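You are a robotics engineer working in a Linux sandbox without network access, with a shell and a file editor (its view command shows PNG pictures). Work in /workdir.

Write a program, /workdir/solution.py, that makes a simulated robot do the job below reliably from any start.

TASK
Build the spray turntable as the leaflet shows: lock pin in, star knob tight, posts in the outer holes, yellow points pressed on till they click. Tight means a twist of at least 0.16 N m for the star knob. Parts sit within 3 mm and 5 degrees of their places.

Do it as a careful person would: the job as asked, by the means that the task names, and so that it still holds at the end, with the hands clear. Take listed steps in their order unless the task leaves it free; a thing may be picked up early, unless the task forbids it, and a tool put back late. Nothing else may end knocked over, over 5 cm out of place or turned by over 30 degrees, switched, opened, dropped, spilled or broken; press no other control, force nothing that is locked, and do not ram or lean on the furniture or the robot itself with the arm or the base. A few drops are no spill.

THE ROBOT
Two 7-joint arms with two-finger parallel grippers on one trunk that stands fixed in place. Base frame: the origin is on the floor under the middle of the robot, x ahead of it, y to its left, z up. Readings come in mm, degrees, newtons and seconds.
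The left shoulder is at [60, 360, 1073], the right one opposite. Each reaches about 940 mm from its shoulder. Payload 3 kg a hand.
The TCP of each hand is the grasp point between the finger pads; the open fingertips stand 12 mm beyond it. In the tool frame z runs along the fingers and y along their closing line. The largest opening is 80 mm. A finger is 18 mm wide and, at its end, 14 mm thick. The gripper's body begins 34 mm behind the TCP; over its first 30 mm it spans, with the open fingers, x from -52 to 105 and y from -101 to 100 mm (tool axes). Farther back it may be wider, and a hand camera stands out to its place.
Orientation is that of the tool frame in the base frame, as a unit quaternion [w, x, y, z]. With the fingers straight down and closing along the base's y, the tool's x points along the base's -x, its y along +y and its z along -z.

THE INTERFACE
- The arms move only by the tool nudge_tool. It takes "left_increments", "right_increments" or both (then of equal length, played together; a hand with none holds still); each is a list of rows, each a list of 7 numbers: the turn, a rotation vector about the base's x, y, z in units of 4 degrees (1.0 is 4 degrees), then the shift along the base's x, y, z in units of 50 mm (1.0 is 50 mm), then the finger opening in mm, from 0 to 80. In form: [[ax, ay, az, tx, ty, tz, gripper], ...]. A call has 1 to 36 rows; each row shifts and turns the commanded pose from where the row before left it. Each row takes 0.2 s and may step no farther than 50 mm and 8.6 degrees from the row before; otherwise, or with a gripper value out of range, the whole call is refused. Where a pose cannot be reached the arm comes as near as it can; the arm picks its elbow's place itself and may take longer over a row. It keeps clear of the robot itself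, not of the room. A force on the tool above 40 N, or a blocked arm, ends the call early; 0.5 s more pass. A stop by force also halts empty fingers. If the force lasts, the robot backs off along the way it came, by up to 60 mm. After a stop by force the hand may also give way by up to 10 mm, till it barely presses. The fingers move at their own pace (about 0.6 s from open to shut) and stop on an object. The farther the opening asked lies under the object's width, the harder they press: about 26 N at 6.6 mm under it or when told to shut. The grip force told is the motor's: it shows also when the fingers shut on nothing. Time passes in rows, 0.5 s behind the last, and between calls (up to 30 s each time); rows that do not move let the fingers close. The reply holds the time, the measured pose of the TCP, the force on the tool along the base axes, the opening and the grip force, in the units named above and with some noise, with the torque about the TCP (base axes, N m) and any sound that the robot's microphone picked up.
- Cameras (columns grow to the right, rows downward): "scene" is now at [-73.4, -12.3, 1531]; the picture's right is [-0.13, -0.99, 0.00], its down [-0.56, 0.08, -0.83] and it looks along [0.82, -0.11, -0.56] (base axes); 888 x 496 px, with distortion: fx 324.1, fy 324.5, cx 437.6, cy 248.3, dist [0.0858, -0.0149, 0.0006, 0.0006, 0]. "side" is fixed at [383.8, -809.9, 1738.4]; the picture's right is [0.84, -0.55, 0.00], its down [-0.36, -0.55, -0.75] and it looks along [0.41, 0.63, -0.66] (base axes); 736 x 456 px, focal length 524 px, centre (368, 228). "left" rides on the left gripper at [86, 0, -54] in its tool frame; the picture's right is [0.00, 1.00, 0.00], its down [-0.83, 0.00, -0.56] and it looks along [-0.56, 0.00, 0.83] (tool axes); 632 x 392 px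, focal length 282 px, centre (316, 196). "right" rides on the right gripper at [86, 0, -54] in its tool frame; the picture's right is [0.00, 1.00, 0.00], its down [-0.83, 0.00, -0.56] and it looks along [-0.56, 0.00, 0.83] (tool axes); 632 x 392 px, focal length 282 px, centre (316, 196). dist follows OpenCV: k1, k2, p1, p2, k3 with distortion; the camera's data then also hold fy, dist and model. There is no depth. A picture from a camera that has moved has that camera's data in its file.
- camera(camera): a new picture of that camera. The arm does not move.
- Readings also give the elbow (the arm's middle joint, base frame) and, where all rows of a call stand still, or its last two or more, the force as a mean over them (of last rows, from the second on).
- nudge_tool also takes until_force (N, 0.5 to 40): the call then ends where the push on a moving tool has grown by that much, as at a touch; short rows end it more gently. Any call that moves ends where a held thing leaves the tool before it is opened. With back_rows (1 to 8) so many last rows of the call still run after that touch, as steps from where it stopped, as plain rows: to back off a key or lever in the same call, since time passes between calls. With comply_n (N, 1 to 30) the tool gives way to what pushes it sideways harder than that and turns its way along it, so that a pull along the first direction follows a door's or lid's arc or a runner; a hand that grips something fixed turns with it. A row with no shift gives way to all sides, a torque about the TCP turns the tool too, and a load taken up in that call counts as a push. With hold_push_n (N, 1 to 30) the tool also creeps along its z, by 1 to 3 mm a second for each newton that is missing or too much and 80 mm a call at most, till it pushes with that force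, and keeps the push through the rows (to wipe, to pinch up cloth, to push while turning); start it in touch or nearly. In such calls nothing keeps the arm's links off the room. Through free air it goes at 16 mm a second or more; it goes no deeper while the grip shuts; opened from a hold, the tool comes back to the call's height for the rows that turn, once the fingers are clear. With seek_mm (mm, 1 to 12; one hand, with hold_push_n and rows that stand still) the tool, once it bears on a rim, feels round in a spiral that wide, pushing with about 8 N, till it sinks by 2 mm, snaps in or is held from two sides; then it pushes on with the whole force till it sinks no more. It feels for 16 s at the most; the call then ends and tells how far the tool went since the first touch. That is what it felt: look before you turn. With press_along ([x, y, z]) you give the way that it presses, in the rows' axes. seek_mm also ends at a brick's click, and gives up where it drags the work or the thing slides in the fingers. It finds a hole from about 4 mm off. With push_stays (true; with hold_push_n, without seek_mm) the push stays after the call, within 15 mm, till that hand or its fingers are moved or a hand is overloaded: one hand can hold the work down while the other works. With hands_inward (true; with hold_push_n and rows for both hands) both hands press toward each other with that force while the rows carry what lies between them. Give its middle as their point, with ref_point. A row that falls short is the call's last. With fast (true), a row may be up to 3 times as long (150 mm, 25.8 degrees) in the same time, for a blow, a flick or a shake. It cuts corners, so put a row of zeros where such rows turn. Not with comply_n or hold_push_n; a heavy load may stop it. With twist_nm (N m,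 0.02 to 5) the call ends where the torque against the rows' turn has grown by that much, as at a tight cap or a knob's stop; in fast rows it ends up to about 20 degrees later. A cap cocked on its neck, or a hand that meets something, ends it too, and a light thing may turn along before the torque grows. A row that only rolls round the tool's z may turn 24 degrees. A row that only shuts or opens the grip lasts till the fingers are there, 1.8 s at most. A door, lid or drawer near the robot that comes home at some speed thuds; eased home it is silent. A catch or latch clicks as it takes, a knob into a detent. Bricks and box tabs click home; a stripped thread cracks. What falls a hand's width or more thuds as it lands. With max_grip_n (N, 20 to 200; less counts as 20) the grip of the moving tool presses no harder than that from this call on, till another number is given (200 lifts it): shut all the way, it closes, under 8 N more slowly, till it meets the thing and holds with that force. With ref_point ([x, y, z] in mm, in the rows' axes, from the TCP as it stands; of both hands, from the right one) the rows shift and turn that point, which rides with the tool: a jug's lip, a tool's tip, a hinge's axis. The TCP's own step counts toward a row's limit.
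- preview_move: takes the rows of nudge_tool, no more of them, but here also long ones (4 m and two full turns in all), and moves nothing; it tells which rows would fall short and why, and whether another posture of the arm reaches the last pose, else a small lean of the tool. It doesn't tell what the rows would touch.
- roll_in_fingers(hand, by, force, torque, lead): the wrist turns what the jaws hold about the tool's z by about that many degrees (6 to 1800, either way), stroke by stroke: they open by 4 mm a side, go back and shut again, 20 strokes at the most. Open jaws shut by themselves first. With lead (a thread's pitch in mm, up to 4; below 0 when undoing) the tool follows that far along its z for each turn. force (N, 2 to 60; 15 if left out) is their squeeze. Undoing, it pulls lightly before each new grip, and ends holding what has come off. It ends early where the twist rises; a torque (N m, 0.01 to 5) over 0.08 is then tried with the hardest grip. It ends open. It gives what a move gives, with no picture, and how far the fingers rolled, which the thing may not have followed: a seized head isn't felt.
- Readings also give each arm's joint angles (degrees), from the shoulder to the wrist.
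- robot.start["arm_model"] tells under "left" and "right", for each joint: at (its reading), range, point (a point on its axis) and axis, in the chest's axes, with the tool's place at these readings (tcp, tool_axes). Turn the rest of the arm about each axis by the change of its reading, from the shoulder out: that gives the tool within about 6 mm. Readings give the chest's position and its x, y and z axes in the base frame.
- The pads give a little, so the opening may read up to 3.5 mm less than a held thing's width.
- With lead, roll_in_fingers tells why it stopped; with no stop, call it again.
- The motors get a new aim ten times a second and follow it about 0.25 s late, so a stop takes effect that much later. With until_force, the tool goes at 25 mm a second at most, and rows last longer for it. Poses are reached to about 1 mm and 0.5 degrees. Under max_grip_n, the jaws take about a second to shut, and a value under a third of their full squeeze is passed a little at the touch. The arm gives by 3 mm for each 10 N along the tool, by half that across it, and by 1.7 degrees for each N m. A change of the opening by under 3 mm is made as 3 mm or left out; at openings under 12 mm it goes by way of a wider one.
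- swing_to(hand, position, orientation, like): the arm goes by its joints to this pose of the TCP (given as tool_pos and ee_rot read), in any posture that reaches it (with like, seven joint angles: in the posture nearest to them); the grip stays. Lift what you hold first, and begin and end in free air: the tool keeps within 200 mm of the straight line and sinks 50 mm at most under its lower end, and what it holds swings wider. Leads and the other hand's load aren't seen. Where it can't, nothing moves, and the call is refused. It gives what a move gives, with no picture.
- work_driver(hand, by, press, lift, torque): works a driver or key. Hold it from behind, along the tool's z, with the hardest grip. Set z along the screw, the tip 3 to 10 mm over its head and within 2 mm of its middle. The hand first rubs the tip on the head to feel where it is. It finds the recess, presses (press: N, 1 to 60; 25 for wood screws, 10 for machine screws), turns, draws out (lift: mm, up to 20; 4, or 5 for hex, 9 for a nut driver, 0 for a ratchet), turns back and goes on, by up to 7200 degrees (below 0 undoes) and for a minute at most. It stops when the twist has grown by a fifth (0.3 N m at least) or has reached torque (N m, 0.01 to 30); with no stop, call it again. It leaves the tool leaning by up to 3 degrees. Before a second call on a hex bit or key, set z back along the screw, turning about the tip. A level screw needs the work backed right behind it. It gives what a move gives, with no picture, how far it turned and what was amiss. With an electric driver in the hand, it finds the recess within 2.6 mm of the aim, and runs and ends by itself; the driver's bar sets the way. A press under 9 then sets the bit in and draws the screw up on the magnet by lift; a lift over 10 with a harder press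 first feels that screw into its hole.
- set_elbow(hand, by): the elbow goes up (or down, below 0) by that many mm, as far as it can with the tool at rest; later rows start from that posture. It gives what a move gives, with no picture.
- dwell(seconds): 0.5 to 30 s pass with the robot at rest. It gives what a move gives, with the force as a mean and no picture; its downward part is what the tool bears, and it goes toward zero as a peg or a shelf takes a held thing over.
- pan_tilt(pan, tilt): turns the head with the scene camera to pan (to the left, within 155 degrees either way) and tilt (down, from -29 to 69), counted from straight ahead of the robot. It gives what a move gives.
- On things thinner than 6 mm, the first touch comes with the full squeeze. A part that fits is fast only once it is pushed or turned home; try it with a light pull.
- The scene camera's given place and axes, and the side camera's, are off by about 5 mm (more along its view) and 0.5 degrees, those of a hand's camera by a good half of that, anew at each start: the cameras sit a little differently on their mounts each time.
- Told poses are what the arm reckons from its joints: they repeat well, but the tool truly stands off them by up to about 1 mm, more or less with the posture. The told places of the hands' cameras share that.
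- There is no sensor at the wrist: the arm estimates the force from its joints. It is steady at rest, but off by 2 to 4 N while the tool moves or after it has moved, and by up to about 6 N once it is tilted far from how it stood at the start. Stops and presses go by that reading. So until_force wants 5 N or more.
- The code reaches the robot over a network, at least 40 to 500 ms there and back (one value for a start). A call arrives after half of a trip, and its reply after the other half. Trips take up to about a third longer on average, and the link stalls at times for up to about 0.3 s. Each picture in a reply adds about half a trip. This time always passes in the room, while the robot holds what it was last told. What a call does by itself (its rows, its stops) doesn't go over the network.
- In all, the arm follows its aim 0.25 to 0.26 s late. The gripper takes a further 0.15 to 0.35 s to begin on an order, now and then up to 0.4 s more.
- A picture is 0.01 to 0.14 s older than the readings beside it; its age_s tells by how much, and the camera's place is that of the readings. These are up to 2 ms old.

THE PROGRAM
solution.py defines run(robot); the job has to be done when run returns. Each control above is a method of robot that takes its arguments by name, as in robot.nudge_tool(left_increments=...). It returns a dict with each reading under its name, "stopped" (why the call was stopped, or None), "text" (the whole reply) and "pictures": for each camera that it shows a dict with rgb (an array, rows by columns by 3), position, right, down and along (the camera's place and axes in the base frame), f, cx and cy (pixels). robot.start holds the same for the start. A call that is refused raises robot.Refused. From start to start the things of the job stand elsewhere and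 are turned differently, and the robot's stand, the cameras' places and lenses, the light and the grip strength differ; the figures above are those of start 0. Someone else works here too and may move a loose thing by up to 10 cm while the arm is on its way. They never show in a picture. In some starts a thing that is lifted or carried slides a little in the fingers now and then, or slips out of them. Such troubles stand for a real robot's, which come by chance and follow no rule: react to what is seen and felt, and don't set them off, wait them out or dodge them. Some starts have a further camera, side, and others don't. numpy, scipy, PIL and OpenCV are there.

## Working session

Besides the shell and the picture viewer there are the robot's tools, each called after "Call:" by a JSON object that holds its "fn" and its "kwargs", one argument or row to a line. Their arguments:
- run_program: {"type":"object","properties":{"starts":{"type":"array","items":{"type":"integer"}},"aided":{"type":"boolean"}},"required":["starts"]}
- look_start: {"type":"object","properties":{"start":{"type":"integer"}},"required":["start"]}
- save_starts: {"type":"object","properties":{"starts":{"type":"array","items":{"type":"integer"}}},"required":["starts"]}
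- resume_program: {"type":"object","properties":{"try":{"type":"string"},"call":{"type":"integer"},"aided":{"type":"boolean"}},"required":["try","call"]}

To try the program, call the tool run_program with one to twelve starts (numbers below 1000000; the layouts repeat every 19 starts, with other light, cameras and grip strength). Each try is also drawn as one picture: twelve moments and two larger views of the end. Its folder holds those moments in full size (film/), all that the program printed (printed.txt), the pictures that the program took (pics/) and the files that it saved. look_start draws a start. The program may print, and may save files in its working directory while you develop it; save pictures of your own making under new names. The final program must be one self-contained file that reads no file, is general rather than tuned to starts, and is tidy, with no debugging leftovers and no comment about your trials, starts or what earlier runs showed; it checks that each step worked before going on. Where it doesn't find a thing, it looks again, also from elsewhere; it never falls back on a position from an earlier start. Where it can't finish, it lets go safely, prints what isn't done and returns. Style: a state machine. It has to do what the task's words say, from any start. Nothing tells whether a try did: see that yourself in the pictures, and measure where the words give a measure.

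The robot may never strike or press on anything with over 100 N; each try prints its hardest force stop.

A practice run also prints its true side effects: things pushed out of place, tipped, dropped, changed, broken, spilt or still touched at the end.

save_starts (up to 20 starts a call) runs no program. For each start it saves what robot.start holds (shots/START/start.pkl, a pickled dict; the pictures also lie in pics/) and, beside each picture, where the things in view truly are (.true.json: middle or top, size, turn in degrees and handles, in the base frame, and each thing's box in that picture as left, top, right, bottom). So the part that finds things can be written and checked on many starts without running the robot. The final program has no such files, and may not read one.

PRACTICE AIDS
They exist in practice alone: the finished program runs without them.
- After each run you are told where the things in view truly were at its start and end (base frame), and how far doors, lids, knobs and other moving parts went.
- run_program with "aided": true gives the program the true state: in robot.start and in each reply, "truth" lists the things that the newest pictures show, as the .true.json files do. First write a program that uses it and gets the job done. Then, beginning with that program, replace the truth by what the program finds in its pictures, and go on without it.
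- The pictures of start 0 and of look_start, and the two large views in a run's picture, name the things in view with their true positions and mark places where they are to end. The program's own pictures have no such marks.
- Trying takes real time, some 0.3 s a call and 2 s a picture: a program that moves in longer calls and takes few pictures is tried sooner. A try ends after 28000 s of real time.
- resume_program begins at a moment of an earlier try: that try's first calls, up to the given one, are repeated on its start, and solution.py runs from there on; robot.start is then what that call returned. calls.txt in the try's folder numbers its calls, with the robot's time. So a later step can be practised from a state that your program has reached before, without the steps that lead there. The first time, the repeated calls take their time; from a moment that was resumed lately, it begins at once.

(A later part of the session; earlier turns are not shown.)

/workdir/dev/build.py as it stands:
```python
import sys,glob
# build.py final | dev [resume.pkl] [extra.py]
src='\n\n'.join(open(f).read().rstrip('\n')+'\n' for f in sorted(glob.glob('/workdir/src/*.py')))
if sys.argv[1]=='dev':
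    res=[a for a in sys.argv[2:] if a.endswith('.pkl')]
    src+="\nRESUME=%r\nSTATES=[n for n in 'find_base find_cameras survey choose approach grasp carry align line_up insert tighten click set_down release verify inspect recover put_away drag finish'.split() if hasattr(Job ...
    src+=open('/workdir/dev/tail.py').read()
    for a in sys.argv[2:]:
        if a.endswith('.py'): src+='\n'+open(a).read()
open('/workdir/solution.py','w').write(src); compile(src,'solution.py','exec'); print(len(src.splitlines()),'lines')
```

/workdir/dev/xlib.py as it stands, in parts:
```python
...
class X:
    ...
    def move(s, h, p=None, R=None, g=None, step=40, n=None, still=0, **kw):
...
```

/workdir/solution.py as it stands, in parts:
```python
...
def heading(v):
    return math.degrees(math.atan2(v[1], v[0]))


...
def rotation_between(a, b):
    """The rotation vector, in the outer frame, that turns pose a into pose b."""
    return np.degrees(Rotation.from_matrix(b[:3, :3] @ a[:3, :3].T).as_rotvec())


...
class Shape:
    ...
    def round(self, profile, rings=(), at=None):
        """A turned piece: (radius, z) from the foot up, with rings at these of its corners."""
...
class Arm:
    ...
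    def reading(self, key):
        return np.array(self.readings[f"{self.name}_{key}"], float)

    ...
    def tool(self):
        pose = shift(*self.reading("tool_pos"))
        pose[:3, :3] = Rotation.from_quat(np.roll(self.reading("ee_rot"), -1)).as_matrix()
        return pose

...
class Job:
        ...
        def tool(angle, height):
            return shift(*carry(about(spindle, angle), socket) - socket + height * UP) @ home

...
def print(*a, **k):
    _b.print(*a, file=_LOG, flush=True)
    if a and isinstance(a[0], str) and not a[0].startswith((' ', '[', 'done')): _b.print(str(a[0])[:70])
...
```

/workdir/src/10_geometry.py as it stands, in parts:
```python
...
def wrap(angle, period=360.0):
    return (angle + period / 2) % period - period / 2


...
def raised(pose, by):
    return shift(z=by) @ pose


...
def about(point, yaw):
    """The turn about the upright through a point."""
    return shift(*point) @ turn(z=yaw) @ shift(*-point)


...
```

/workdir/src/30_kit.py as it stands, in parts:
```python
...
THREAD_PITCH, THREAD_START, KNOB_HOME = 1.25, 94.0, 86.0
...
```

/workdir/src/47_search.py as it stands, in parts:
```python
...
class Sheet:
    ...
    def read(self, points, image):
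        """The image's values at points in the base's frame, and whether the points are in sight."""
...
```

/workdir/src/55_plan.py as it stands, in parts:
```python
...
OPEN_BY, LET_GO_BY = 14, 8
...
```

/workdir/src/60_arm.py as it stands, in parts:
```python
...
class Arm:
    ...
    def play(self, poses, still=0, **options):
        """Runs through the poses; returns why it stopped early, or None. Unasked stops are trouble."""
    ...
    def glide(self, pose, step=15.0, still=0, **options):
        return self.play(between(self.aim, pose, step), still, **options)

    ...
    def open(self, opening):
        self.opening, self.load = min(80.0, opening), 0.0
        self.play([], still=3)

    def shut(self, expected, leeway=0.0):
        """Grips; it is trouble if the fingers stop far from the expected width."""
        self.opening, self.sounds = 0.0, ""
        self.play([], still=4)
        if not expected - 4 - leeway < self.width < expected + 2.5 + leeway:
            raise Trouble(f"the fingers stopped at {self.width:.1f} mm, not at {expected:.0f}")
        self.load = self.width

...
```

View /workdir/runs/019_start64/film.png

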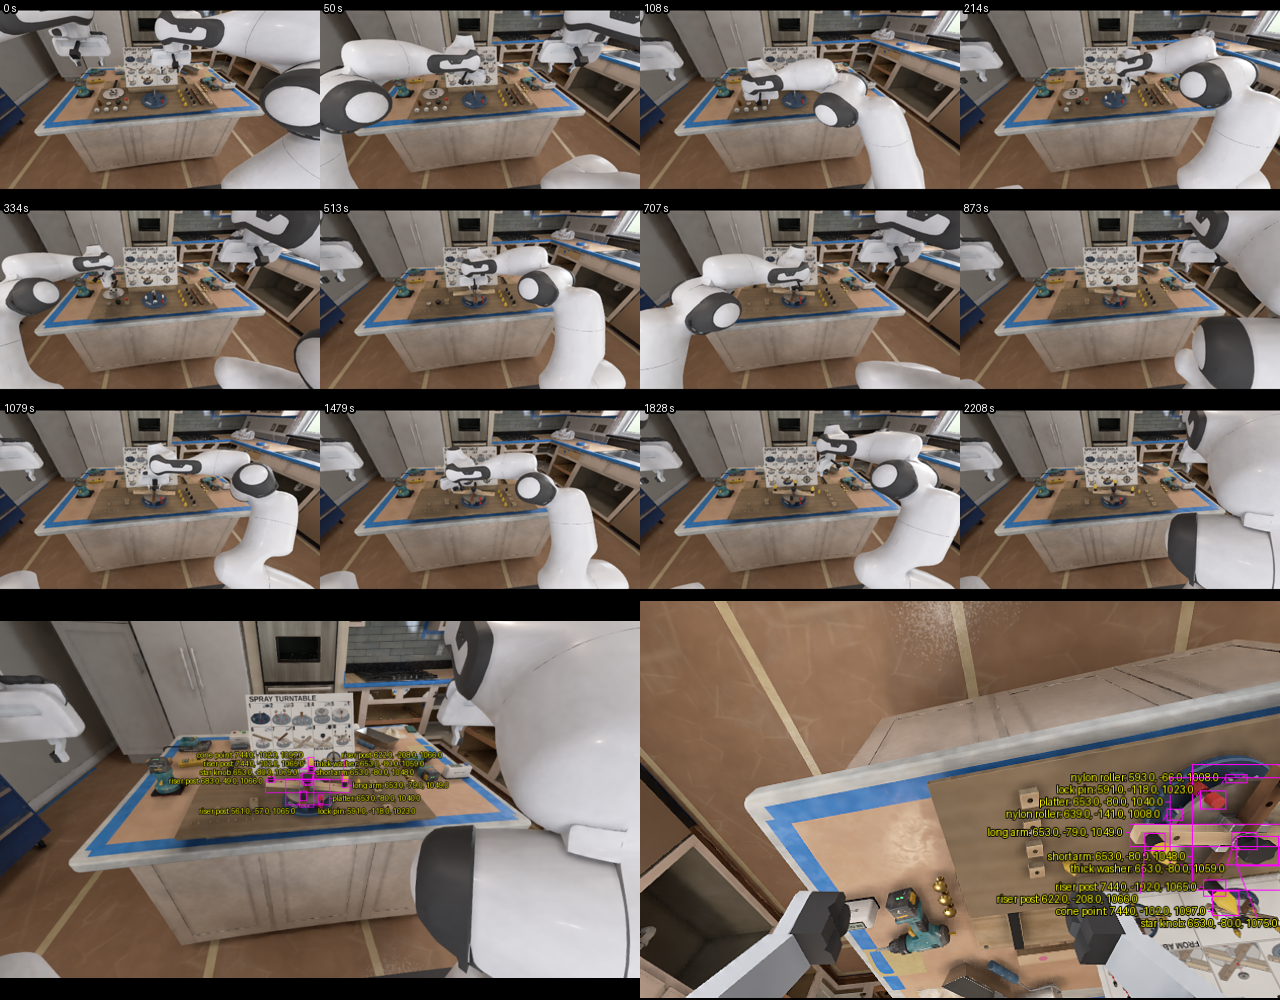

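```bash
cd /workdir && cp -r src src_v5 && cat > dev/x_knob.py <<'EOF'
_play = Arm.play
def _pl(self, poses, still=0, **o):
    poses = list(poses); want = poses[-1] if poses else self.aim
    r = _play(self, poses, still, **o)
    if getattr(self.robot, 'state', '') == 'tighten':
        print('   P n%d rows%d %s at %s miss %s yaw %.1f rot %s T %s F %s w%.1f q %s el %s' % (self.robot.n, len(poses), (r or '')[:18], self.tool[:3, 3], self.tool[:3, 3] - want[:3, 3], heading(self.tool[:3, 1]), rotation_between(want, self.tool), self.reading('wrist_torque'), self.reading('contact_force'), self.width, self.reading('joint angles').round(), self.reading('elbow').round()))
    return r
Arm.play = _pl
def _stop(self): return None
Job.recover = _stop
Job.verify = _stop
EOF
python3 dev/build.py dev runs/019_start64/s329.pkl dev/x_knob.py; grep -n "roll_in" -B3 -A8 runs/007_start1/solution.py | head -60
```

```text
2293 lines
88-    rep = x.move('left', x.pos('left')-[0, 0, 8], step=1, until_force=6); x.show('left', 'touch'); print(extra(rep))
89-    rep = x.rows('left', [[0]*7]*5, hold_push_n=6); x.show('left', 'push'); print(extra(rep))
90-    for i in range(4):
91:        rep = x.take(robot.roll_in_fingers(hand='left', by=1080, force=30, torque=0.3, lead=1.25)); x.show('left', 'roll'); print(extra(rep))
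92-        x.pic('left', f'roll{i}')
93-        if rep['stopped']: break
```

Call:
{"fn": "resume_program", "kwargs": {
  "try": "019_start64",
  "call": 329
}}

```text
start 64: the program ran to its end; ended at 959 s after 159 calls; force stops 0; side effects: none; picture: runs/020_start64/film.png
truly, at the start (base frame, mm): nylon roller middle [575.0, 300.0, 990.0], turned -89.0 degrees; nylon roller middle [575.0, 242.0, 990.0], turned -89.0 degrees; nylon roller middle [575.0, 184.0, 990.0], turned -89.0 degrees; nylon roller middle [575.0, 126.0, 990.0], turned -89.0 degrees; bronze bushing middle [645.0, 300.0, 996.0], turned -90.0 degrees; platter middle [780.0, 230.0, 994.0], turned -90.0 degrees; long arm middle [705.0, -480.0, 985.0], turned 0.0 degrees; short arm middle [670.0, -420.0, 985.0], turned 0.0 degrees; thick washer middle [645.0, 242.0, 985.0], turned -90.0 degrees; lock pin middle [645.0, 115.0, 1000.0], turned -90.0 degrees; riser post middle [570.0, -360.0, 999.0], turned -90.0 degrees; riser post middle [626.0, -360.0, 999.0], turned -90.0 degrees; riser post middle [682.0, -360.0, 999.0], turned -90.0 degrees; riser post middle [738.0, -360.0, 999.0], turned -90.0 degrees; star knob middle [645.0, 177.0, 989.0], turned -90.0 degrees; cone point middle [570.0, -297.0, 993.0], turned -90.0 degrees
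truly, at the end (base frame, mm): nylon roller middle [655.0, -23.0, 1008.0], turned 0.0 degrees; nylon roller middle [593.0, -85.0, 1008.0], turned -90.0 degrees; nylon roller middle [655.0, -148.0, 1008.0], turned 180.0 degrees; nylon roller middle [716.0, -85.0, 1008.0], turned -90.0 degrees; bronze bushing middle [655.0, -85.0, 1012.0], turned -114.0 degrees; platter middle [655.0, -85.0, 1040.0], turned -90.0 degrees; long arm middle [654.0, -85.0, 1048.0], turned 90.0 degrees; short arm middle [655.0, -85.0, 1048.0], turned 0.0 degrees; thick washer middle [655.0, -85.0, 1059.0], turned -92.0 degrees; lock pin middle [603.0, -137.0, 1023.0], turned -75.0 degrees; riser post middle [570.0, -360.0, 999.0], turned -90.0 degrees; riser post middle [626.0, -360.0, 999.0], turned -90.0 degrees; riser post middle [682.0, -360.0, 999.0], turned -90.0 degrees; riser post middle [738.0, -360.0, 999.0], turned -90.0 degrees; star knob middle [655.0, -85.0, 1075.0], turned -114.0 degrees; cone point middle [570.0, -297.0, 993.0], turned -90.0 degrees
the knob holds against 0.30 N m
not done: star knob tight; post 1 in its outer hole; post 2 in its out
```

```bash
cd /workdir; grep "^   P\|#\|insert\|align" runs/020_start64/log.txt | sed 's/  */ /g' | cut -c1-215 | awk 'NR<34 || NR>128' | head -75
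```

```text
[342 t576 c0.2] align inhand [ 0.09 -0.09 0.14 -0.05 -1.5 0.02] seat [-0.19 -0. -0.01]
[344 t578 c0.2] insert inhand [ 0.1 -0.09 0.18 -0.11 -3.18 0.02] seat [-0.19 -0. -0.01] at [0.26 0.01 0.33] q [ 32. 33. 9. 71. -11. 71. 42.]
 #345 ['twist_nm'] ['stopped in row 5 (left hand): the torque grew by the amount asked; the commanded pose is now the measured one'] [654.4, -84.9, 1093.7] [0.7, -0.1, 0.5]
 P n345 rows20 stopped in row 5 ( at [ 654.4 -84.9 1093.7] miss [-0.54 0.02 -0.1 ] yaw 67.1 rot [ 0.13 -0.12 97.12] T [ 0.15 -0.07 0.37] F [ 0.7 -0.1 0.5] w33.9 q [ 28. 32. 14. 73. -10. 68. 19.] el [ 259. 234. 1299.
 P n346 rows0 at [ 654.4 -84.9 1093.7] miss [0. 0. 0.] yaw 67.1 rot [-0.11 0.02 -0.01] T [ 0.12 -0.06 0.39] F [ 1.2 -0.5 1.4] w50.1 q [ 28. 32. 14. 73. -10. 68. 19.] el [ 259. 234. 1299.]
 P n347 rows8 at [ 653.8 -85. 1093.7] miss [-0.52 0.34 -0.04] yaw 127.0 rot [ 0.06 -0.15 -0.07] T [-0.02 0.12 0.05] F [1.6 0.6 1.8] w50.1 q [ 37. 36. 3. 63. -10. 78. 78.] el [ 260. 203. 1279.]
 P n348 rows0 at [ 654.2 -85.5 1093.7] miss [-0.12 -0.16 -0.04] yaw 126.9 rot [ 0.06 -0.14 -0.18] T [-0.09 0.07 0.08] F [1.2 0.6 2.1] w33.9 q [ 37. 36. 3. 63. -10. 78. 78.] el [ 260. 203. 1278.]
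 P n349 rows27 at [ 655.3 -84.4 1093.2] miss [ 0.36 0.52 -0.54] yaw -29.9 rot [-0.05 0.13 0.07] T [0.02 0. 0.19] F [3.6 1.6 1.8] w33.9 q [ 17. 41. 30. 60. -11. 82. -78.] el [ 299. 244. 1263.]
 P n350 rows0 at [ 654.4 -85.2 1094.3] miss [-0.54 -0.28 0.56] yaw -29.9 rot [-0.05 0.13 0.07] T [ 0. -0.04 0.2 ] F [1.8 0.1 1.7] w50.1 q [ 17. 41. 30. 60. -11. 82. -78.] el [ 299. 244. 1263.]
 P n351 rows24 at [ 654.3 -85.8 1093. ] miss [-0.1 -0.33 -0.3 ] yaw 149.7 rot [-0.16 0.04 -0.31] T [0.16 0.13 0.06] F [ 1.1 -0.7 1.2] w50.1 q [40. 40. -2. 56. -7. 85. 99.] el [ 266. 190. 1260.]
 P n352 rows0 at [ 654.7 -85.4 1092.9] miss [ 0.3 0.07 -0.4 ] yaw 149.7 rot [-0.16 0.04 -0.31] T [-0.03 0.17 0.11] F [ 2.9 -1. 0.7] w33.9 q [40. 40. -2. 56. -7. 85. 99.] el [ 266. 190. 1261.]
 P n353 rows31 at [ 655. -84.9 1092.2] miss [ 0.06 0.02 -1.1 ] yaw -30.1 rot [ 0.16 -0.03 -0.09] T [-0.16 0.17 0.1 ] F [ 0.1 -0.6 -1.1] w33.9 q [ 18. 41. 29. 60. -11. 82. -79.] el [ 298. 242. 1263.]
 P n354 rows0 at [ 654.5 -85. 1092.9] miss [-0.44 -0.08 -0.4 ] yaw -30.1 rot [ 0.12 -0.18 -0.08] T [-0.03 0.27 0.16] F [ 1.5 -0.5 1.1] w50.1 q [ 18. 41. 29. 60. -11. 81. -79.] el [ 297. 243. 1265.]
 P n355 rows24 at [ 655. -85.5 1092.9] miss [ 0.6 -0.03 0.1 ] yaw 150.1 rot [-0.11 -0.08 0.15] T [0.21 0.06 0.12] F [ 1.1 -0.5 1.7] w50.1 q [41. 40. -3. 56. -6. 85. 99.] el [ 266. 189. 1260.]
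 P n356 rows0 at [ 654.9 -85.4 1092.8] miss [0.5 0.07 0. ] yaw 150.1 rot [-0.11 -0.08 0.15] T [0.21 0.06 0.13] F [ 1. -0.3 2. ] w33.9 q [41. 40. -3. 56. -6. 85. 99.] el [ 266. 189. 1260.]
 P n357 rows30 at [ 655.1 -84.9 1092.1] miss [ 0.16 0.02 -0.7 ] yaw -30.3 rot [ 0.1 0.06 -0.25] T [-0.06 0.17 0.02] F [ 1. -0.6 1.8] w33.9 q [ 18. 41. 28. 60. -10. 82. -79.] el [ 298. 241. 1263.]
 P n358 rows0 at [ 655.1 -84.9 1092.1] miss [ 0.16 0.02 -0.7 ] yaw -30.1 rot [ 0.1 0.07 -0.09] T [-0.01 0.16 0.02] F [ 1.8 -0.9 1.9] w50.1 q [ 18. 41. 28. 60. -10. 82. -79.] el [ 298. 241. 1263.]
 P n359 rows24 at [ 654.2 -85.7 1092.7] miss [-0.2 -0.23 0.4 ] yaw 149.8 rot [0.2 0.11 0.02] T [0.13 0.21 0.16] F [1.8 1.1 1.1] w50.1 q [40. 41. -1. 56. -8. 85. 99.] el [ 267. 189. 1259.]
 P n360 rows0 at [ 654.5 -85.8 1092.9] miss [ 0.1 -0.33 0.6 ] yaw 149.7 rot [ 0.26 0.01 -0.08] T [0.17 0.23 0.2 ] F [2.2 0.5 1. ] w33.9 q [40. 41. -1. 55. -8. 85. 99.] el [ 267. 189. 1259.]
 P n361 rows30 at [ 655.2 -84.5 1092.3] miss [0.26 0.42 0. ] yaw -30.0 rot [-0.19 -0.09 0.03] T [ 0.12 -0.01 0.07] F [3.1 0.6 1.7] w33.9 q [ 17. 41. 29. 60. -11. 81. -79.] el [ 298. 244. 1264.]
 P n362 rows0 at [ 654.3 -85.7 1093. ] miss [-0.64 -0.78 0.7 ] yaw -30.0 rot [-0.19 -0.09 0.03] T [0.07 0.07 0.02] F [ 1.8 -1.1 1.5] w50.1 q [ 17. 41. 29. 60. -11. 81. -78.] el [ 298. 244. 1264.]
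 P n363 rows24 at [ 655. -85.3 1091.4] miss [ 0.6 0.17 -0.4 ] yaw 150.1 rot [ 0.15 -0.07 0.05] T [-0.04 0.04 0.12] F [ 0.7 -0.4 1.1] w50.1 q [40. 41. -2. 56. -7. 85. 99.] el [ 267. 189. 1259.]
 P n364 rows0 at [ 655. -85.1 1091.4] miss [ 0.6 0.37 -0.4 ] yaw 150.1 rot [ 0.15 -0.07 0.05] T [0. 0.03 0.12] F [ 0.6 -0.4 1.1] w33.9 q [40. 41. -2. 56. -7. 85. 99.] el [ 267. 189. 1259.]
 P n365 rows31 at [ 654.9 -85.2 1091.1] miss [-0.04 -0.28 -0.7 ] yaw -30.1 rot [-0.15 0.06 -0.08] T [ 0.18 -0.05 -0.03] F [ 0.7 -4.7 1.5] w33.9 q [ 18. 41. 29. 60. -10. 81. -79.] el [ 298. 243. 1264.]
 P n366 rows0 at [ 655.3 -84.8 1091.6] miss [ 0.36 0.12 -0.2 ] yaw -30.1 rot [-0.15 0.06 -0.08] T [ 0.12 0.08 -0.05] F [ 1.6 -1.6 1.5] w50.1 q [ 18. 41. 29. 60. -10. 81. -79.] el [ 298. 243. 1264.]
 P n367 rows24 at [ 654. -85.1 1091.9] miss [-0.4 0.37 0.6 ] yaw 149.9 rot [-0.22 0.13 -0. ] T [0.12 0.18 0.3 ] F [ 1.8 -0.9 1.7] w50.1 q [41. 40. -3. 56. -6. 84. 99.] el [ 265. 189. 1261.]
 P n368 rows0 at [ 654.8 -85.3 1091.7] miss [0.4 0.17 0.4 ] yaw 149.7 rot [-0.31 0.08 -0.17] T [0.12 0.25 0.27] F [ 6.8 -2.9 2. ] w33.9 q [41. 40. -3. 56. -6. 84. 99.] el [ 265. 189. 1261.]
 P n369 rows30 at [ 655.1 -84.8 1091. ] miss [ 0.16 0.12 -0.3 ] yaw -30.2 rot [ 0.21 -0.14 -0.24] T [0.21 0.25 0.38] F [ 5.8 -3. 0.5] w33.9 q [ 17. 42. 30. 60. -12. 82. -78.] el [ 299. 245. 1263.]
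 P n370 rows0 at [ 655.1 -84.8 1091. ] miss [ 0.16 0.12 -0.3 ] yaw -30.2 rot [ 0.21 -0.14 -0.24] T [0.15 0.19 0.31] F [ 1.2 -0.9 0.5] w50.1 q [ 17. 42. 30. 60. -12. 82. -78.] el [ 300. 244. 1262.]
 P n371 rows24 at [ 654. -86. 1091.1] miss [-0.4 -0.53 0.3 ] yaw 149.7 rot [ 0.11 -0.2 -0.01] T [0.05 0.29 0.05] F [1.7 0. 1.3] w50.1 q [ 40. 40. -1. 57. -8. 84. 100.] el [ 266. 190. 1261.]
 P n372 rows0 at [ 654.4 -86.1 1091.1] miss [-0. -0.63 0.3 ] yaw 149.6 rot [ 0.18 -0.3 -0.11] T [0.02 0.22 0.04] F [ 3.5 -0.7 1.4] w33.9 q [40. 40. -1. 57. -8. 84. 99.] el [ 266. 190. 1261.]
 P n373 rows30 at [ 655.5 -84.4 1090.4] miss [ 0.56 0.52 -0.4 ] yaw -30.0 rot [-0.01 0.28 0.06] T [-0.18 0.15 0.13] F [3.2 1.5 1.6] w33.9 q [ 17. 41. 29. 60. -11. 81. -78.] el [ 299. 244. 1263.]
 P n374 rows0 at [ 654.5 -85.2 1091.4] miss [-0.44 -0.28 0.6 ] yaw -30.0 rot [-0.01 0.28 0.06] T [-0.03 0.2 0.18] F [ 1.4 -1.2 1.4] w50.1 q [ 17. 41. 29. 60. -11. 82. -78.] el [ 299. 244. 1263.]
 P n456 rows0 at [ 654.6 -85.2 1087.2] miss [0. 0.1 0. ] yaw 102.7 rot [0. 0. 0.] T [-0.06 0. 0.19] F [ 1.1 -0.1 1.5] w33.9 q [36. 34. 3. 70. -9. 72. 54.] el [ 253. 213. 1291.]
 #457 ['twist_nm'] ['stopped in row 2 (left hand): the torque grew by the amount asked; the commanded pose is now the measured one'] [654.6, -85.2, 1087.2] [0.8, 1.4, 2.8]
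 P n457 rows23 stopped in row 2 ( at [ 654.6 -85.2 1087.2] miss [-0.34 -0.28 0.06] yaw 100.7 rot [ -0. -0.05 130.7 ] T [ 0.01 0.27 -0.09] F [0.8 1.4 2.8] w33.9 q [36. 33. 3. 70. -9. 72. 52.] el [ 253. 214. 1292.]
 P n458 rows0 at [ 654.6 -85.3 1087.2] miss [ 0. -0.1 0. ] yaw 101.1 rot [-0.03 -0. 0.46] T [0.04 0.21 0.09] F [ 1.3 -0.1 2.1] w50.1 q [36. 33. 3. 70. -9. 72. 52.] el [ 253. 213. 1292.]
 P n459 rows0 at [ 654.6 -85.2 1087.2] miss [0. 0.1 0. ] yaw 101.1 rot [0. 0. 0.] T [0.04 0.2 0.09] F [ 1.2 -0.1 2. ] w50.1 q [36. 33. 3. 70. -9. 72. 52.] el [ 253. 213. 1292.]
 P n460 rows0 at [ 654.6 -85.2 1087.2] miss [0. 0.1 0. ] yaw 101.1 rot [0. 0. 0.] T [0.03 0.17 0.08] F [ 2.4 -1. 2. ] w33.9 q [36. 33. 3. 70. -9. 72. 52.] el [ 253. 213. 1292.]
 #461 ['twist_nm'] ['stopped in row 2 (left hand): the torque grew by the amount asked; the commanded pose is now the measured one'] [654.7, -85.2, 1087.2] [1.5, 0.5, 2.1]
 P n461 rows22 stopped in row 2 ( at [ 654.7 -85.2 1087.2] miss [-0.24 -0.28 0.06] yaw 100.4 rot [ 0.01 -0.08 130.36] T [ 0.12 0.14 -0.1 ] F [1.5 0.5 2.1] w33.9 q [36. 33. 4. 70. -9. 71. 51.] el [ 253. 214. 1292.]
 P n462 rows0 at [ 654.7 -85.2 1087.2] miss [0. 0. 0.] yaw 100.9 rot [-0.04 -0. 0.57] T [-0.02 0.17 0.12] F [1.6 0.1 1.4] w50.1 q [36. 33. 3. 70. -9. 72. 52.] el [ 253. 214. 1292.]
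 P n463 rows0 at [ 654.7 -85.2 1087.2] miss [0. 0. 0.] yaw 100.9 rot [0. 0. 0.] T [-0.01 0.21 0.12] F [1.7 0.1 1.7] w50.1 q [36. 33. 3. 70. -9. 72. 52.] el [ 253. 214. 1292.]
 P n464 rows0 at [ 654.7 -85.2 1087.2] miss [0. 0. 0.] yaw 100.9 rot [0. 0. 0.] T [-0.03 0.17 0.11] F [1. 0.8 2.2] w33.9 q [36. 33. 3. 70. -9. 72. 52.] el [ 253. 214. 1292.]
 #465 ['twist_nm'] ['stopped in row 2 (left hand): the torque grew by the amount asked; the commanded pose is now the measured one'] [654.7, -85.2, 1087.2] [1.1, 2.2, 0.9]
 P n465 rows22 stopped in row 2 ( at [ 654.7 -85.2 1087.2] miss [-0.24 -0.28 0.06] yaw 99.4 rot [ 0.06 -0.14 129.44] T [-0.35 0.09 -0.24] F [1.1 2.2 0.9] w33.9 q [36. 33. 4. 70. -9. 71. 50.] el [ 254. 214. 1292.]
 P n466 rows0 at [ 654.7 -85.2 1087.2] miss [0. 0. 0.] yaw 100.0 rot [-0.16 -0.01 0.56] T [-0.14 0.16 0. ] F [2.3 1. 0.8] w50.1 q [36. 33. 4. 70. -9. 71. 51.] el [ 254. 214. 1292.]
 P n467 rows8 at [ 653.8 -85.3 1086.8] miss [-0.65 0.21 -0.34] yaw 159.7 rot [ 0.24 -0.02 0.3 ] T [-0.11 0.33 0.17] F [1.4 0.7 0.8] w50.1 q [ 42. 42. -6. 54. -4. 87. 108.] el [ 268. 183. 1252.]
 P n468 rows0 at [ 654.7 -85.5 1086.8] miss [ 0.25 0.01 -0.34] yaw 159.6 rot [ 0.25 -0.01 0.14] T [-0.09 0.27 0.18] F [ 6. -1.3 0.5] w33.9 q [ 42. 42. -6. 54. -4. 87. 108.] el [ 268. 183. 1251.]
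 #469 ['twist_nm'] ['stopped in row 2 (left hand): the torque grew by the amount asked; the commanded pose is now the measured one'] [654.7, -85.4, 1086.8] [1.3, -2.2, 1.8]
 P n469 rows32 stopped in row 2 ( at [ 654.7 -85.4 1086.8] miss [-0.24 -0.48 -0.34] yaw 158.7 rot [ 0.05 0.26 -171.25] T [0.02 0.19 0.04] F [ 1.3 -2.2 1.8] w33.9 q [ 42. 42. -6. 54. -4. 87. 107.] el [ 268. 183. 1252
 P n470 rows0 at [ 654.7 -85.5 1086.8] miss [ 0. -0.1 0. ] yaw 158.8 rot [-0.01 -0. 0.09] T [0.09 0.26 0.14] F [ 0.9 -1.6 1.5] w50.1 q [ 42. 42. -6. 54. -4. 87. 107.] el [ 268. 183. 1252.]
 P n471 rows0 at [ 654.7 -85.4 1086.8] miss [0. 0.1 0. ] yaw 158.8 rot [0. 0. 0.] T [0.1 0.25 0.11] F [ 0.9 -1.7 1.4] w50.1 q [ 42. 42. -6. 54. -4. 87. 107.] el [ 268. 183. 1252.]
 P n472 rows0 at [ 654.7 -85.5 1086.8] miss [0. 0. 0.] yaw 158.9 rot [ 0.07 -0.1 0.06] T [-0.04 0.29 0.16] F [ 0. -0.7 2.1] w33.9 q [ 42. 42. -6. 54. -4. 87. 107.] el [ 268. 183. 1252.]
 #473 ['twist_nm'] ['stopped in row 2 (left hand): the torque grew by the amount asked; the commanded pose is now the measured one'] [654.7, -85.4, 1086.8] [0.3, 2.0, 2.0]
 P n473 rows32 stopped in row 2 ( at [ 654.7 -85.4 1086.8] miss [-0.24 -0.48 -0.34] yaw 157.9 rot [ 0.05 0.15 -172.08] T [-0.1 0.27 -0.08] F [0.3 2. 2. ] w33.9 q [ 42. 42. -6. 54. -4. 86. 106.] el [ 268. 183. 1252.]
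 P n474 rows0 at [ 654.7 -85.5 1086.8] miss [ 0. -0.1 0. ] yaw 158.5 rot [-0.01 -0.04 0.57] T [-0.05 0.21 0.17] F [1. 0.8 1.3] w50.1 q [ 42. 42. -6. 54. -4. 86. 107.] el [ 268. 183. 1252.]
 P n475 rows0 at [ 654.7 -85.5 1086.8] miss [0. 0. 0.] yaw 158.5 rot [0. 0. 0.] T [-0.07 0.24 0.16] F [1. 0.7 1.3] w50.1 q [ 42. 42. -6. 54. -4. 86. 107.] el [ 268. 183. 1252.]
 P n476 rows0 at [ 654.7 -85.5 1086.8] miss [0. 0. 0.] yaw 158.5 rot [0. 0. 0.] T [0.01 0.15 0.14] F [1.8 0.5 1.3] w33.9 q [ 42. 42. -6. 54. -4. 86. 107.] el [ 268. 183. 1252.]
 #477 ['twist_nm'] ['stopped in row 2 (left hand): the torque grew by the amount asked; the commanded pose is now the measured one'] [654.7, -85.5, 1086.8] [1.1, 1.2, 1.2]
 P n477 rows32 stopped in row 2 ( at [ 654.7 -85.5 1086.8] miss [-0.24 -0.58 -0.34] yaw 157.1 rot [ 0.12 0.28 -172.91] T [ 0.1 0.37 -0.07] F [1.1 1.2 1.2] w33.9 q [ 42. 42. -6. 54. -4. 86. 105.] el [ 267. 183. 1253.
 P n478 rows0 at [ 654.7 -85.5 1086.8] miss [0. 0. 0.] yaw 157.8 rot [-0.08 0.05 0.67] T [0.01 0.41 0.19] F [1.8 0.1 1.1] w50.1 q [ 42. 42. -6. 54. -4. 86. 106.] el [ 268. 183. 1253.]
 P n479 rows0 at [ 654.7 -85.5 1086.8] miss [0. 0. 0.] yaw 157.8 rot [0. 0. 0.] T [-0.02 0.42 0.17] F [1.9 0.2 1.4] w50.1 q [ 42. 42. -6. 54. -4. 86. 106.] el [ 268. 183. 1253.]
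 P n480 rows0 at [ 654.7 -85.5 1086.8] miss [0. 0. 0.] yaw 157.8 rot [0. 0. 0.] T [-0.01 0.39 0.18] F [2.2 0.4 1.1] w33.9 q [ 42. 42. -6. 54. -4. 86. 106.] el [ 268. 183. 1253.]
 #481 ['twist_nm'] ['stopped in row 2 (left hand): the torque grew by the amount asked; the commanded pose is now the measured one'] [654.7, -85.5, 1086.8] [0.6, 1.4, 2.0]
 P n481 rows32 stopped in row 2 ( at [ 654.7 -85.5 1086.8] miss [-0.24 -0.58 -0.34] yaw 156.4 rot [ 0.06 0.32 -173.57] T [-0.1 0.42 -0.13] F [0.6 1.4 2. ] w33.9 q [ 42. 42. -5. 54. -5. 86. 105.] el [ 267. 184. 1254.
 P n482 rows0 at [ 654.7 -85.5 1086.8] miss [0. 0. 0.] yaw 156.9 rot [-0.02 -0.03 0.51] T [0.03 0.35 0.1 ] F [1.2 0.2 1. ] w50.1 q [ 42. 42. -6. 54. -4. 86. 105.] el [ 267. 184. 1253.]
 P n483 rows0 at [ 654.7 -85.5 1086.8] miss [0. 0. 0.] yaw 156.9 rot [0. 0. 0.] T [0.03 0.38 0.09] F [1.1 0.1 1.2] w50.1 q [ 42. 42. -6. 54. -4. 86. 105.] el [ 267. 184. 1253.]
 P n484 rows0 at [ 654.7 -85.5 1086.8] miss [0. 0. 0.] yaw 156.9 rot [0. 0. 0.] T [0.19 0.33 0.1 ] F [0.6 0.1 1.7] w33.9 q [ 42. 42. -6. 54. -4. 86. 105.] el [ 267. 184. 1253.]
 #485 ['twist_nm'] ['stopped in row 2 (left hand): the torque grew by the amount asked; the commanded pose is now the measured one'] [654.7, -85.4, 1086.8] [2.5, -0.2, 1.2]
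 P n485 rows32 stopped in row 2 ( at [ 654.7 -85.4 1086.8] miss [-0.24 -0.48 -0.34] yaw 155.5 rot [ 0.06 0.2 -174.47] T [ 0.15 0.24 -0.32] F [ 2.5 -0.2 1.2] w33.9 q [ 42. 42. -5. 55. -5. 86. 104.] el [ 267. 184. 125
 P n486 rows0 at [ 654.7 -85.5 1086.8] miss [ 0. -0.1 0. ] yaw 156.1 rot [-0.02 -0.04 0.57] T [ 0.07 0.36 -0.02] F [ 2.1 -0.1 1.3] w50.1 q [ 42. 42. -5. 55. -5. 86. 104.] el [ 267. 184. 1254.]
```

```bash
cd /workdir && t() { awk -v a=$2 -v b=$3 '$1>=a-1 && $1<=b { if (p) printf "%d:%.1f ", $1, $2-p; p=$2 } END {print ""}' runs/$1/calls.txt; }; echo 52; t 019_start52 338 402; echo 59; t 019_start59 331 380; echo 39; t 019_start39 355 420; echo 64; t 019_start64 352 401; echo replay; head -3 runs/020_start64/calls.txt;  t 020_start64 345 400; ls runs/019_start52/film; grep -c JOINTS runs/019_start*/log.txt
```

```text
52
338:5.1 339:1.6 340:7.4 341:1.9 342:8.0 343:1.7 344:1.6 345:7.4 346:2.1 347:8.4 348:2.0 349:1.7 350:7.4 351:2.1 352:8.0 353:2.5 354:2.5 355:7.4 356:2.0 357:9.1 358:2.0 359:1.8 360:7.3 361:2.0 362:7.9 363:1.8 364:2.2 365:7.3 366:2.1 367:8.2 368:1.7 369:2.2 370:7.4 371:2.0 372:9.1 373:2.0 374:2.1 375:7.4 376:2.0 377:8.0 378:1.9 379:2.2 380:7.4 381:1.9 382:10.4 383:1.7 384:2.6 385:7.4 386:2.0 387:11.7 388:1.9 389:2.6 390:7.4 391:1.9 392:10.8 393:2.8 394:2.6 395:7.3 396:2.0 397:12.0 398:1.6 399:5.8 400:2.1 401:1.8 402:2.3 
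59
331:5.2 332:2.2 333:7.4 334:1.9 335:9.2 336:1.8 337:2.0 338:7.4 339:2.0 340:7.9 341:1.8 342:2.2 343:7.4 344:2.0 345:8.0 346:1.9 347:2.7 348:7.3 349:2.0 350:8.8 351:1.7 352:2.7 353:7.3 354:2.0 355:8.4 356:1.8 357:2.4 358:7.4 359:2.0 360:10.4 361:1.8 362:2.4 363:7.4 364:1.9 365:8.8 366:2.0 367:2.2 368:7.4 369:2.0 370:1.7 371:2.2 372:1.0 373:2.0 374:3.2 375:2.6 376:2.6 377:2.0 378:4.2 379:2.6 380:2.4 
39
355:8.4 356:2.2 357:7.3 358:2.0 359:8.0 360:1.9 361:2.0 362:7.4 363:1.9 364:8.4 365:1.7 366:2.3 367:7.3 368:2.0 369:9.6 370:1.7 371:2.6 372:7.3 373:2.0 374:8.0 375:1.9 376:2.6 377:7.4 378:1.9 379:8.4 380:1.7 381:2.6 382:7.4 383:2.1 384:8.5 385:1.7 386:2.2 387:7.4 388:2.0 389:9.7 390:1.7 391:2.6 392:7.4 393:2.0 394:8.0 395:1.7 396:2.6 397:7.4 398:1.7 399:9.6 400:1.9 401:2.4 402:6.6 403:2.0 404:9.5 405:2.2 406:7.3 407:2.0 408:8.2 409:1.7 410:5.8 411:1.9 412:2.0 413:1.8 414:1.8 415:1.9 416:1.6 417:1.6 418:1.0 419:1.9 420:1.1 
64
352:5.2 353:2.1 354:5.7 355:1.8 356:9.9 357:2.3 358:5.7 359:1.9 360:7.7 361:2.1 362:5.7 363:1.8 364:7.3 365:2.6 366:5.7 367:1.8 368:2.6 369:1.7 370:0.9 371:1.9 372:8.3 373:2.5 374:6.2 375:2.1 376:3.0 377:1.6 378:0.8 379:2.3 380:5.5 381:1.9 382:5.7 383:2.0 384:2.5 385:1.5 386:0.9 387:1.9 388:7.5 389:2.7 390:5.6 391:1.9 392:9.0 393:1.7 394:4.1 395:1.9 396:8.9 397:2.1 398:5.7 399:1.9 400:2.5 401:2.3 
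replay
1 2.7 s nudge_tool
2 5.8 s nudge_tool
3 6.8 s nudge_tool
345:2.4 346:1.5 347:2.5 348:1.9 349:8.6 350:1.5 351:5.7 352:1.9 353:10.6 354:2.5 355:5.6 356:1.9 357:7.3 358:1.7 359:5.7 360:1.9 361:6.9 362:1.7 363:5.7 364:1.9 365:9.1 366:1.6 367:5.9 368:1.9 369:6.9 370:2.3 371:5.7 372:1.9 373:8.1 374:1.5 375:5.7 376:1.9 377:7.9 378:1.7 379:5.6 380:2.1 381:7.1 382:1.7 383:5.7 384:1.9 385:10.5 386:1.7 387:5.7 388:1.8 389:9.7 390:2.4 391:5.7 392:1.9 393:4.2 394:1.6 395:2.5 396:1.9 397:8.7 398:1.7 399:5.6 400:2.1 
00_0s.png
01_46s.png
02_125s.png
03_198s.png
04_318s.png
05_630s.png
06_795s.png
07_1102s.png
08_1361s.png
09_1681s.png
10_2292s.png
11_2479s.png
runs/019_start38/log.txt:0
runs/019_start39/log.txt:0
runs/019_start40/log.txt:0
runs/019_start43/log.txt:3
runs/019_start46/log.txt:4
runs/019_start52/log.txt:4
runs/019_start56/log.txt:0
runs/019_start57/log.txt:11
runs/019_start59/log.txt:0
runs/019_start61/log.txt:0
runs/019_start62/log.txt:45
runs/019_start64/log.txt:8
```

View /workdir/runs/019_start52/film.png

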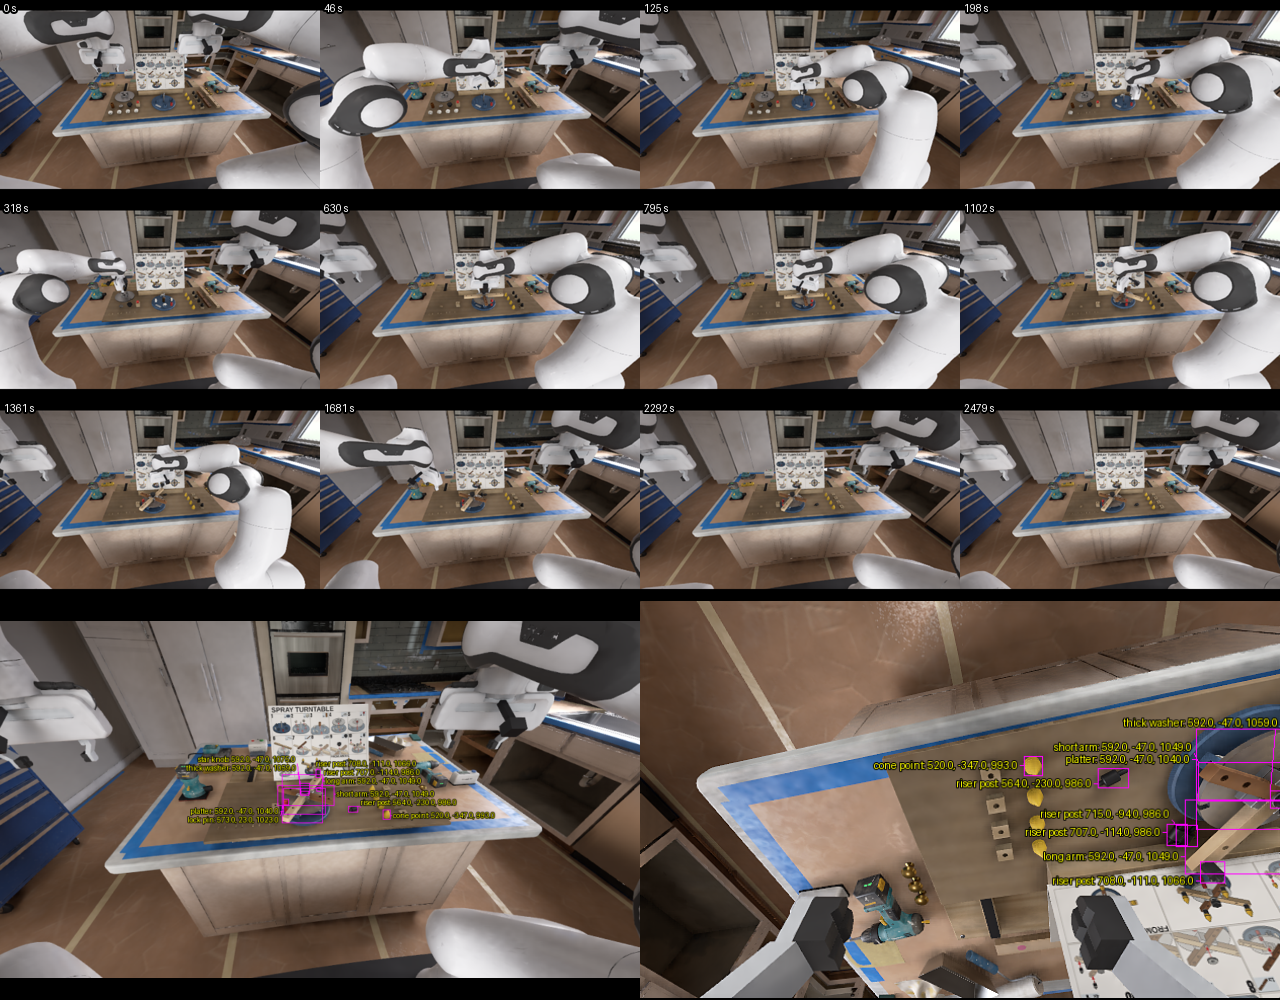

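```bash
cd /workdir && cat > dev/x_knob2.py <<'EOF'
exec(open('/workdir/dev/x_knob.py').read())
def _tighten(self):
    self.robot.state = 'tighten'
    arm, width, start = self.arm, self.move.grip.width, self.arm.tool
    spindle = (start @ self.held + self.seat)[:3, 3] / 2
    angle = turned = 0.0
    def way(first, last, step):
        sunk = raised(start, -0.8 * THREAD_PITCH / 360 * min(turned, 2300))
        along = np.linspace(first, last, math.ceil(abs(last - first) / step) + 1)[1:]
        return [about(spindle, a) @ sunk for a in along]
    now = lambda angle: angle - 130 + wrap(heading(arm.tool[:3, 1]) - heading(start[:3, 1]) - angle + 130)
    push = dict(hold_push_n=12, press_along=[0, 0, -1])
    while turned < 2390:
        low = max(-120, angle - (2400 - turned))
        stop = arm.play([arm.aim] * 2 + way(angle, low, 7.5), twist_nm=0.45, **push)
        reached = now(angle); turned += angle - reached
        arm.open(width + OPEN_BY)
        angle = reached + (70 - reached) // 60 * 60
        arm.aim = arm.tool
        arm.play(way(reached, angle, 7.5), still=1)
        arm.shut(width, 3)
    print('   P SLOW', turned)
    step, n = 6, 0
    while n < 22 and turned < 2900:
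        arm.play([about(spindle, -step) @ arm.aim], still=4, push_stays=True, **push)
        reached = now(angle); turned += angle - reached; angle = reached
        print('   S turned %.1f Tz %.2f Fz %.1f z %.1f w %.1f %s' % (turned, arm.reading('wrist_torque')[2], arm.reading('contact_force')[2], arm.tool[2, 3], arm.width, arm.sounds))
        if arm.reading('wrist_torque')[2] < -0.25: step = 2
        n += step == 2
        if 'crack' in arm.sounds: break
        if angle < -110:
            arm.open(width + OPEN_BY); angle = reached + (70 - reached) // 60 * 60
            arm.aim = arm.tool; arm.play(way(reached, angle, 7.5), still=1); arm.shut(width, 3)
    arm.open(width + OPEN_BY)
    arm.glide(raised(arm.aim, 50))
Job.tighten = _tighten
EOF
python3 dev/build.py dev runs/019_start64/s329.pkl dev/x_knob2.py
```

```text
2318 lines
```

Call:
{"fn": "resume_program", "kwargs": {
  "try": "019_start64",
  "call": 329
}}

```text
start 64: the program ran to its end; ended at 679 s after 41 calls; force stops 0; side effects: tt knob is still touched; picture: runs/021_start64/film.png
truly, at the start (base frame, mm): nylon roller middle [575.0, 300.0, 990.0], turned -89.0 degrees; nylon roller middle [575.0, 242.0, 990.0], turned -89.0 degrees; nylon roller middle [575.0, 184.0, 990.0], turned -89.0 degrees; nylon roller middle [575.0, 126.0, 990.0], turned -89.0 degrees; bronze bushing middle [645.0, 300.0, 996.0], turned -90.0 degrees; platter middle [780.0, 230.0, 994.0], turned -90.0 degrees; long arm middle [705.0, -480.0, 985.0], turned 0.0 degrees; short arm middle [670.0, -420.0, 985.0], turned 0.0 degrees; thick washer middle [645.0, 242.0, 985.0], turned -90.0 degrees; lock pin middle [645.0, 115.0, 1000.0], turned -90.0 degrees; riser post middle [570.0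, -360.0, 999.0], turned -90.0 degrees; riser post middle [626.0, -360.0, 999.0], turned -90.0 degrees; riser post middle [682.0, -360.0, 999.0], turned -90.0 degrees; riser post middle [738.0, -360.0, 999.0], turned -90.0 degrees; star knob middle [645.0, 177.0, 989.0], turned -90.0 degrees; cone point middle [570.0, -297.0, 993.0], turned -90.0 degrees
truly, at the end (base frame, mm): nylon roller middle [594.0, -85.0, 1008.0], turned -90.0 degrees; nylon roller middle [655.0, -149.0, 1008.0], turned 179.0 degrees; platter middle [656.0, -86.0, 1040.0], turned -90.0 degrees; long arm middle [655.0, -86.0, 1049.0], turned 90.0 degrees; short arm middle [655.0, -86.0, 1049.0], turned 0.0 degrees; thick washer middle [656.0, -86.0, 1060.0], turned -95.0 degrees; lock pin middle [604.0, -138.0, 1023.0], turned -76.0 degrees; riser post middle [570.0, -360.0, 999.0], turned -90.0 degrees; riser post middle [626.0, -360.0, 999.0], turned -90.0 degrees; riser post middle [682.0, -360.0, 999.0], turned -90.0 degrees; riser post middle [738.0, -360.0, 999.0], turned -90.0 degrees; star knob middle [656.0, -86.0, 1081.0], turned 158.0 degrees; cone point middle [570.0, -297.0, 993.0], turned -90.0 degrees; cone point middle [626.0, -297.0, 993.0], turned -90.0 degrees; cone point middle [682.0, -297.0, 993.0], turned -90.0 degrees; cone point middle [738.0, -297.0, 993.0], turned -90.0 degrees
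_tighten: the fingers stopped at 0.0 mm, not at 36
not done: star knob tight; post 1 in its outer hole; post 2 in its out
```

```bash
cd /workdir; grep "^   P\|^   S\|#\|insert\|align" runs/021_start64/log.txt | sed 's/  */ /g; s/ q \[.*//' | cut -c1-200 | head -60; tail -25 runs/021_start64/calls.txt | awk '{printf "%s:%s ", $1, $2}'
```

```text
[344 t578 c0.2] align inhand [-0.16 -0.05 -0.25 -0.03 -1.65 0.02] seat [-0.02 -0.04 -0. ]
[346 t580 c0.2] insert inhand [-0.13 -0.06 -0.22 -0.08 -3.12 0.02] seat [-0.02 -0.04 -0. ] at [0.38 0.13 0.16]
 P n347 rows18 at [ 655.2 -84.7 1092.7] miss [-0.11 0.13 -0.5 ] yaw -30.3 rot [-0.11 -0.1 -0.1 ] T [0.1 0.09 0.16] F [ 2.3 -0.8 12.2] w33.9
 P n348 rows0 at [ 655.2 -84.7 1092.7] miss [0. 0. 0.] yaw -30.3 rot [0. 0. 0.] T [0.05 0.11 0.12] F [ 1.8 -0.7 1.8] w50.1
 P n349 rows24 at [ 654.1 -86.3 1086.5] miss [-0.4 -0.78 -6.37] yaw 150.0 rot [-0.08 -0.3 0.38] T [-0.07 -0.04 0.21] F [ 1.8 -0.2 1.2] w50.1
 P n350 rows0 at [ 654.2 -86.2 1086.7] miss [-0.3 -0.68 -6.17] yaw 149.9 rot [-0.08 -0.29 0.23] T [-0.08 -0.02 0.24] F [ 1.9 -0.1 1.2] w34.7
 P n351 rows26 at [ 655.7 -84.2 1085.8] miss [ 0.39 0.63 -7.07] yaw -30.1 rot [-0.12 0.17 0.14] T [0.11 0.35 0.03] F [-1.4 2.4 11.2] w34.7
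 P n352 rows0 at [ 655.7 -84.2 1085.8] miss [0. 0. 0.] yaw -30.1 rot [ 0.1 0.06 -0.01] T [0.05 0.2 0.04] F [ 0.5 -0.8 0.9] w49.6
 P n353 rows24 at [ 653.7 -87.2 1085.7] miss [-0.8 -1.67 -6.67] yaw 149.6 rot [-0.34 -0.03 -0.26] T [-0.24 0.28 0.21] F [1.8 0.2 0.9] w49.6
 P n354 rows0 at [ 654. -87.3 1085.8] miss [-0.5 -1.77 -6.57] yaw 149.6 rot [-0.34 -0.02 -0.32] T [-0.25 0.29 0.21] F [ 2.9 -1. 1.2] w34.7
 P n355 rows27 at [ 656.2 -83.2 1085.2] miss [ 0.89 1.63 -7.17] yaw -30.1 rot [0.14 0.19 0.13] T [0.24 0.26 0.11] F [ 3.4 -0.8 11.4] w34.7
 P n356 rows0 at [ 656.2 -83.2 1085.2] miss [0. 0. 0.] yaw -30.3 rot [ 0.05 -0.11 -0.15] T [0.15 0.09 0.09] F [ 0.1 -1.6 2.2] w49.6
 P n357 rows24 at [ 653.3 -88.2 1085.3] miss [-1.2 -2.67 -6.57] yaw 149.7 rot [ 0.11 0.1 -0.23] T [-0.1 0.16 0.07] F [1.4 1. 1.3] w49.6
 P n358 rows0 at [ 653.3 -88.2 1085.2] miss [-1.2 -2.67 -6.67] yaw 149.7 rot [ 0.11 0.1 -0.23] T [-0.11 0.14 0.07] F [1.3 1. 1.3] w34.7
 P n359 rows27 at [ 656.8 -82.3 1084.5] miss [ 1.49 2.53 -7.37] yaw -30.1 rot [-0.14 -0.24 0.17] T [0.14 0.28 0.22] F [ 2.6 11. 12.4] w34.7
 P n360 rows0 at [ 656.8 -82.2 1084.5] miss [0. 0.1 0. ] yaw -30.1 rot [0. 0. 0.] T [0.01 0.02 0.13] F [0.9 1.1 0.8] w49.6
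 P n361 rows24 at [ 651.9 -91.3 1084.3] miss [-2.6 -5.77 -7.07] yaw 149.5 rot [-0.07 -0.26 -0.45] T [-0.21 0.19 0.09] F [1.5 0.9 1.1] w49.6
 P n362 rows0 at [ 652.2 -91.4 1084.4] miss [-2.3 -5.87 -6.97] yaw 149.3 rot [-0.12 -0.15 -0.6 ] T [-0.23 0.22 0.08] F [4.5 0.4 1.6] w36.1
 P n363 rows27 at [ 657.2 -81.9 1083.3] miss [ 1.89 2.93 -8.07] yaw -30.1 rot [ 0.11 -0.23 0.16] T [-0.06 0.02 -0.14] F [ 3.7 15.6 11. ] w34.7
 P n364 rows0 at [ 657.2 -81.9 1083.3] miss [0. 0. 0.] yaw -30.2 rot [-0. -0.01 -0.16] T [ 0.19 0.13 -0.08] F [ 1.8 -0.9 1.7] w49.6
 P n365 rows24 at [ 649.5 -94.1 1084.5] miss [-5. -8.57 -6.37] yaw 149.4 rot [-0. -0.35 -0.55] T [0.12 0.24 0.24] F [ 1.3 -0.4 0.4] w49.6
 P n366 rows0 at [ 649.9 -95.1 1084.7] miss [-4.6 -9.57 -6.17] yaw 149.2 rot [-0.1 -0.4 -0.71] T [0.15 0.15 0.19] F [ 3.8 -3.6 0.3] w35.0
 P n367 rows27 at [ 662.2 -80.1 1083.7] miss [ 6.89 4.73 -7.17] yaw -29.9 rot [-0.16 0.03 0.31] T [-0.22 0.33 0.23] F [21.2 17.2 9.3] w34.7
 P n368 rows0 at [ 662.4 -79.9 1083.7] miss [0.2 0.2 0. ] yaw -29.9 rot [-0.1 -0.06 0.01] T [-0.05 0.16 0.12] F [1.2 0.1 1. ] w49.8
 P n369 rows24 at [ 642.5 -98.5 1084.8] miss [-12. -12.97 -5.57] yaw 149.0 rot [-0.46 -0.21 -1.02] T [ 0.19 0.15 -0.07] F [ 1.5 -0.5 1.1] w50.4
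 P n370 rows0 at [ 635.3 -106.2 1084.3] miss [-19.2 -20.67 -6.07] yaw 148.6 rot [-0.56 0.02 -1.42] T [0.14 0.25 0.03] F [-10.2 -11.6 1. ] w0.0
346:580.4 347:585.0 348:587.1 349:592.8 350:594.7 351:601.0 352:603.1 353:608.8 354:610.6 355:616.7 356:618.8 357:624.5 358:626.4 359:634.1 360:636.2 361:641.9 362:643.8 363:651.5 364:653.8 365:659.5 366:661.4 367:668.3 368:670.6 369:676.3 370:678.6 
```

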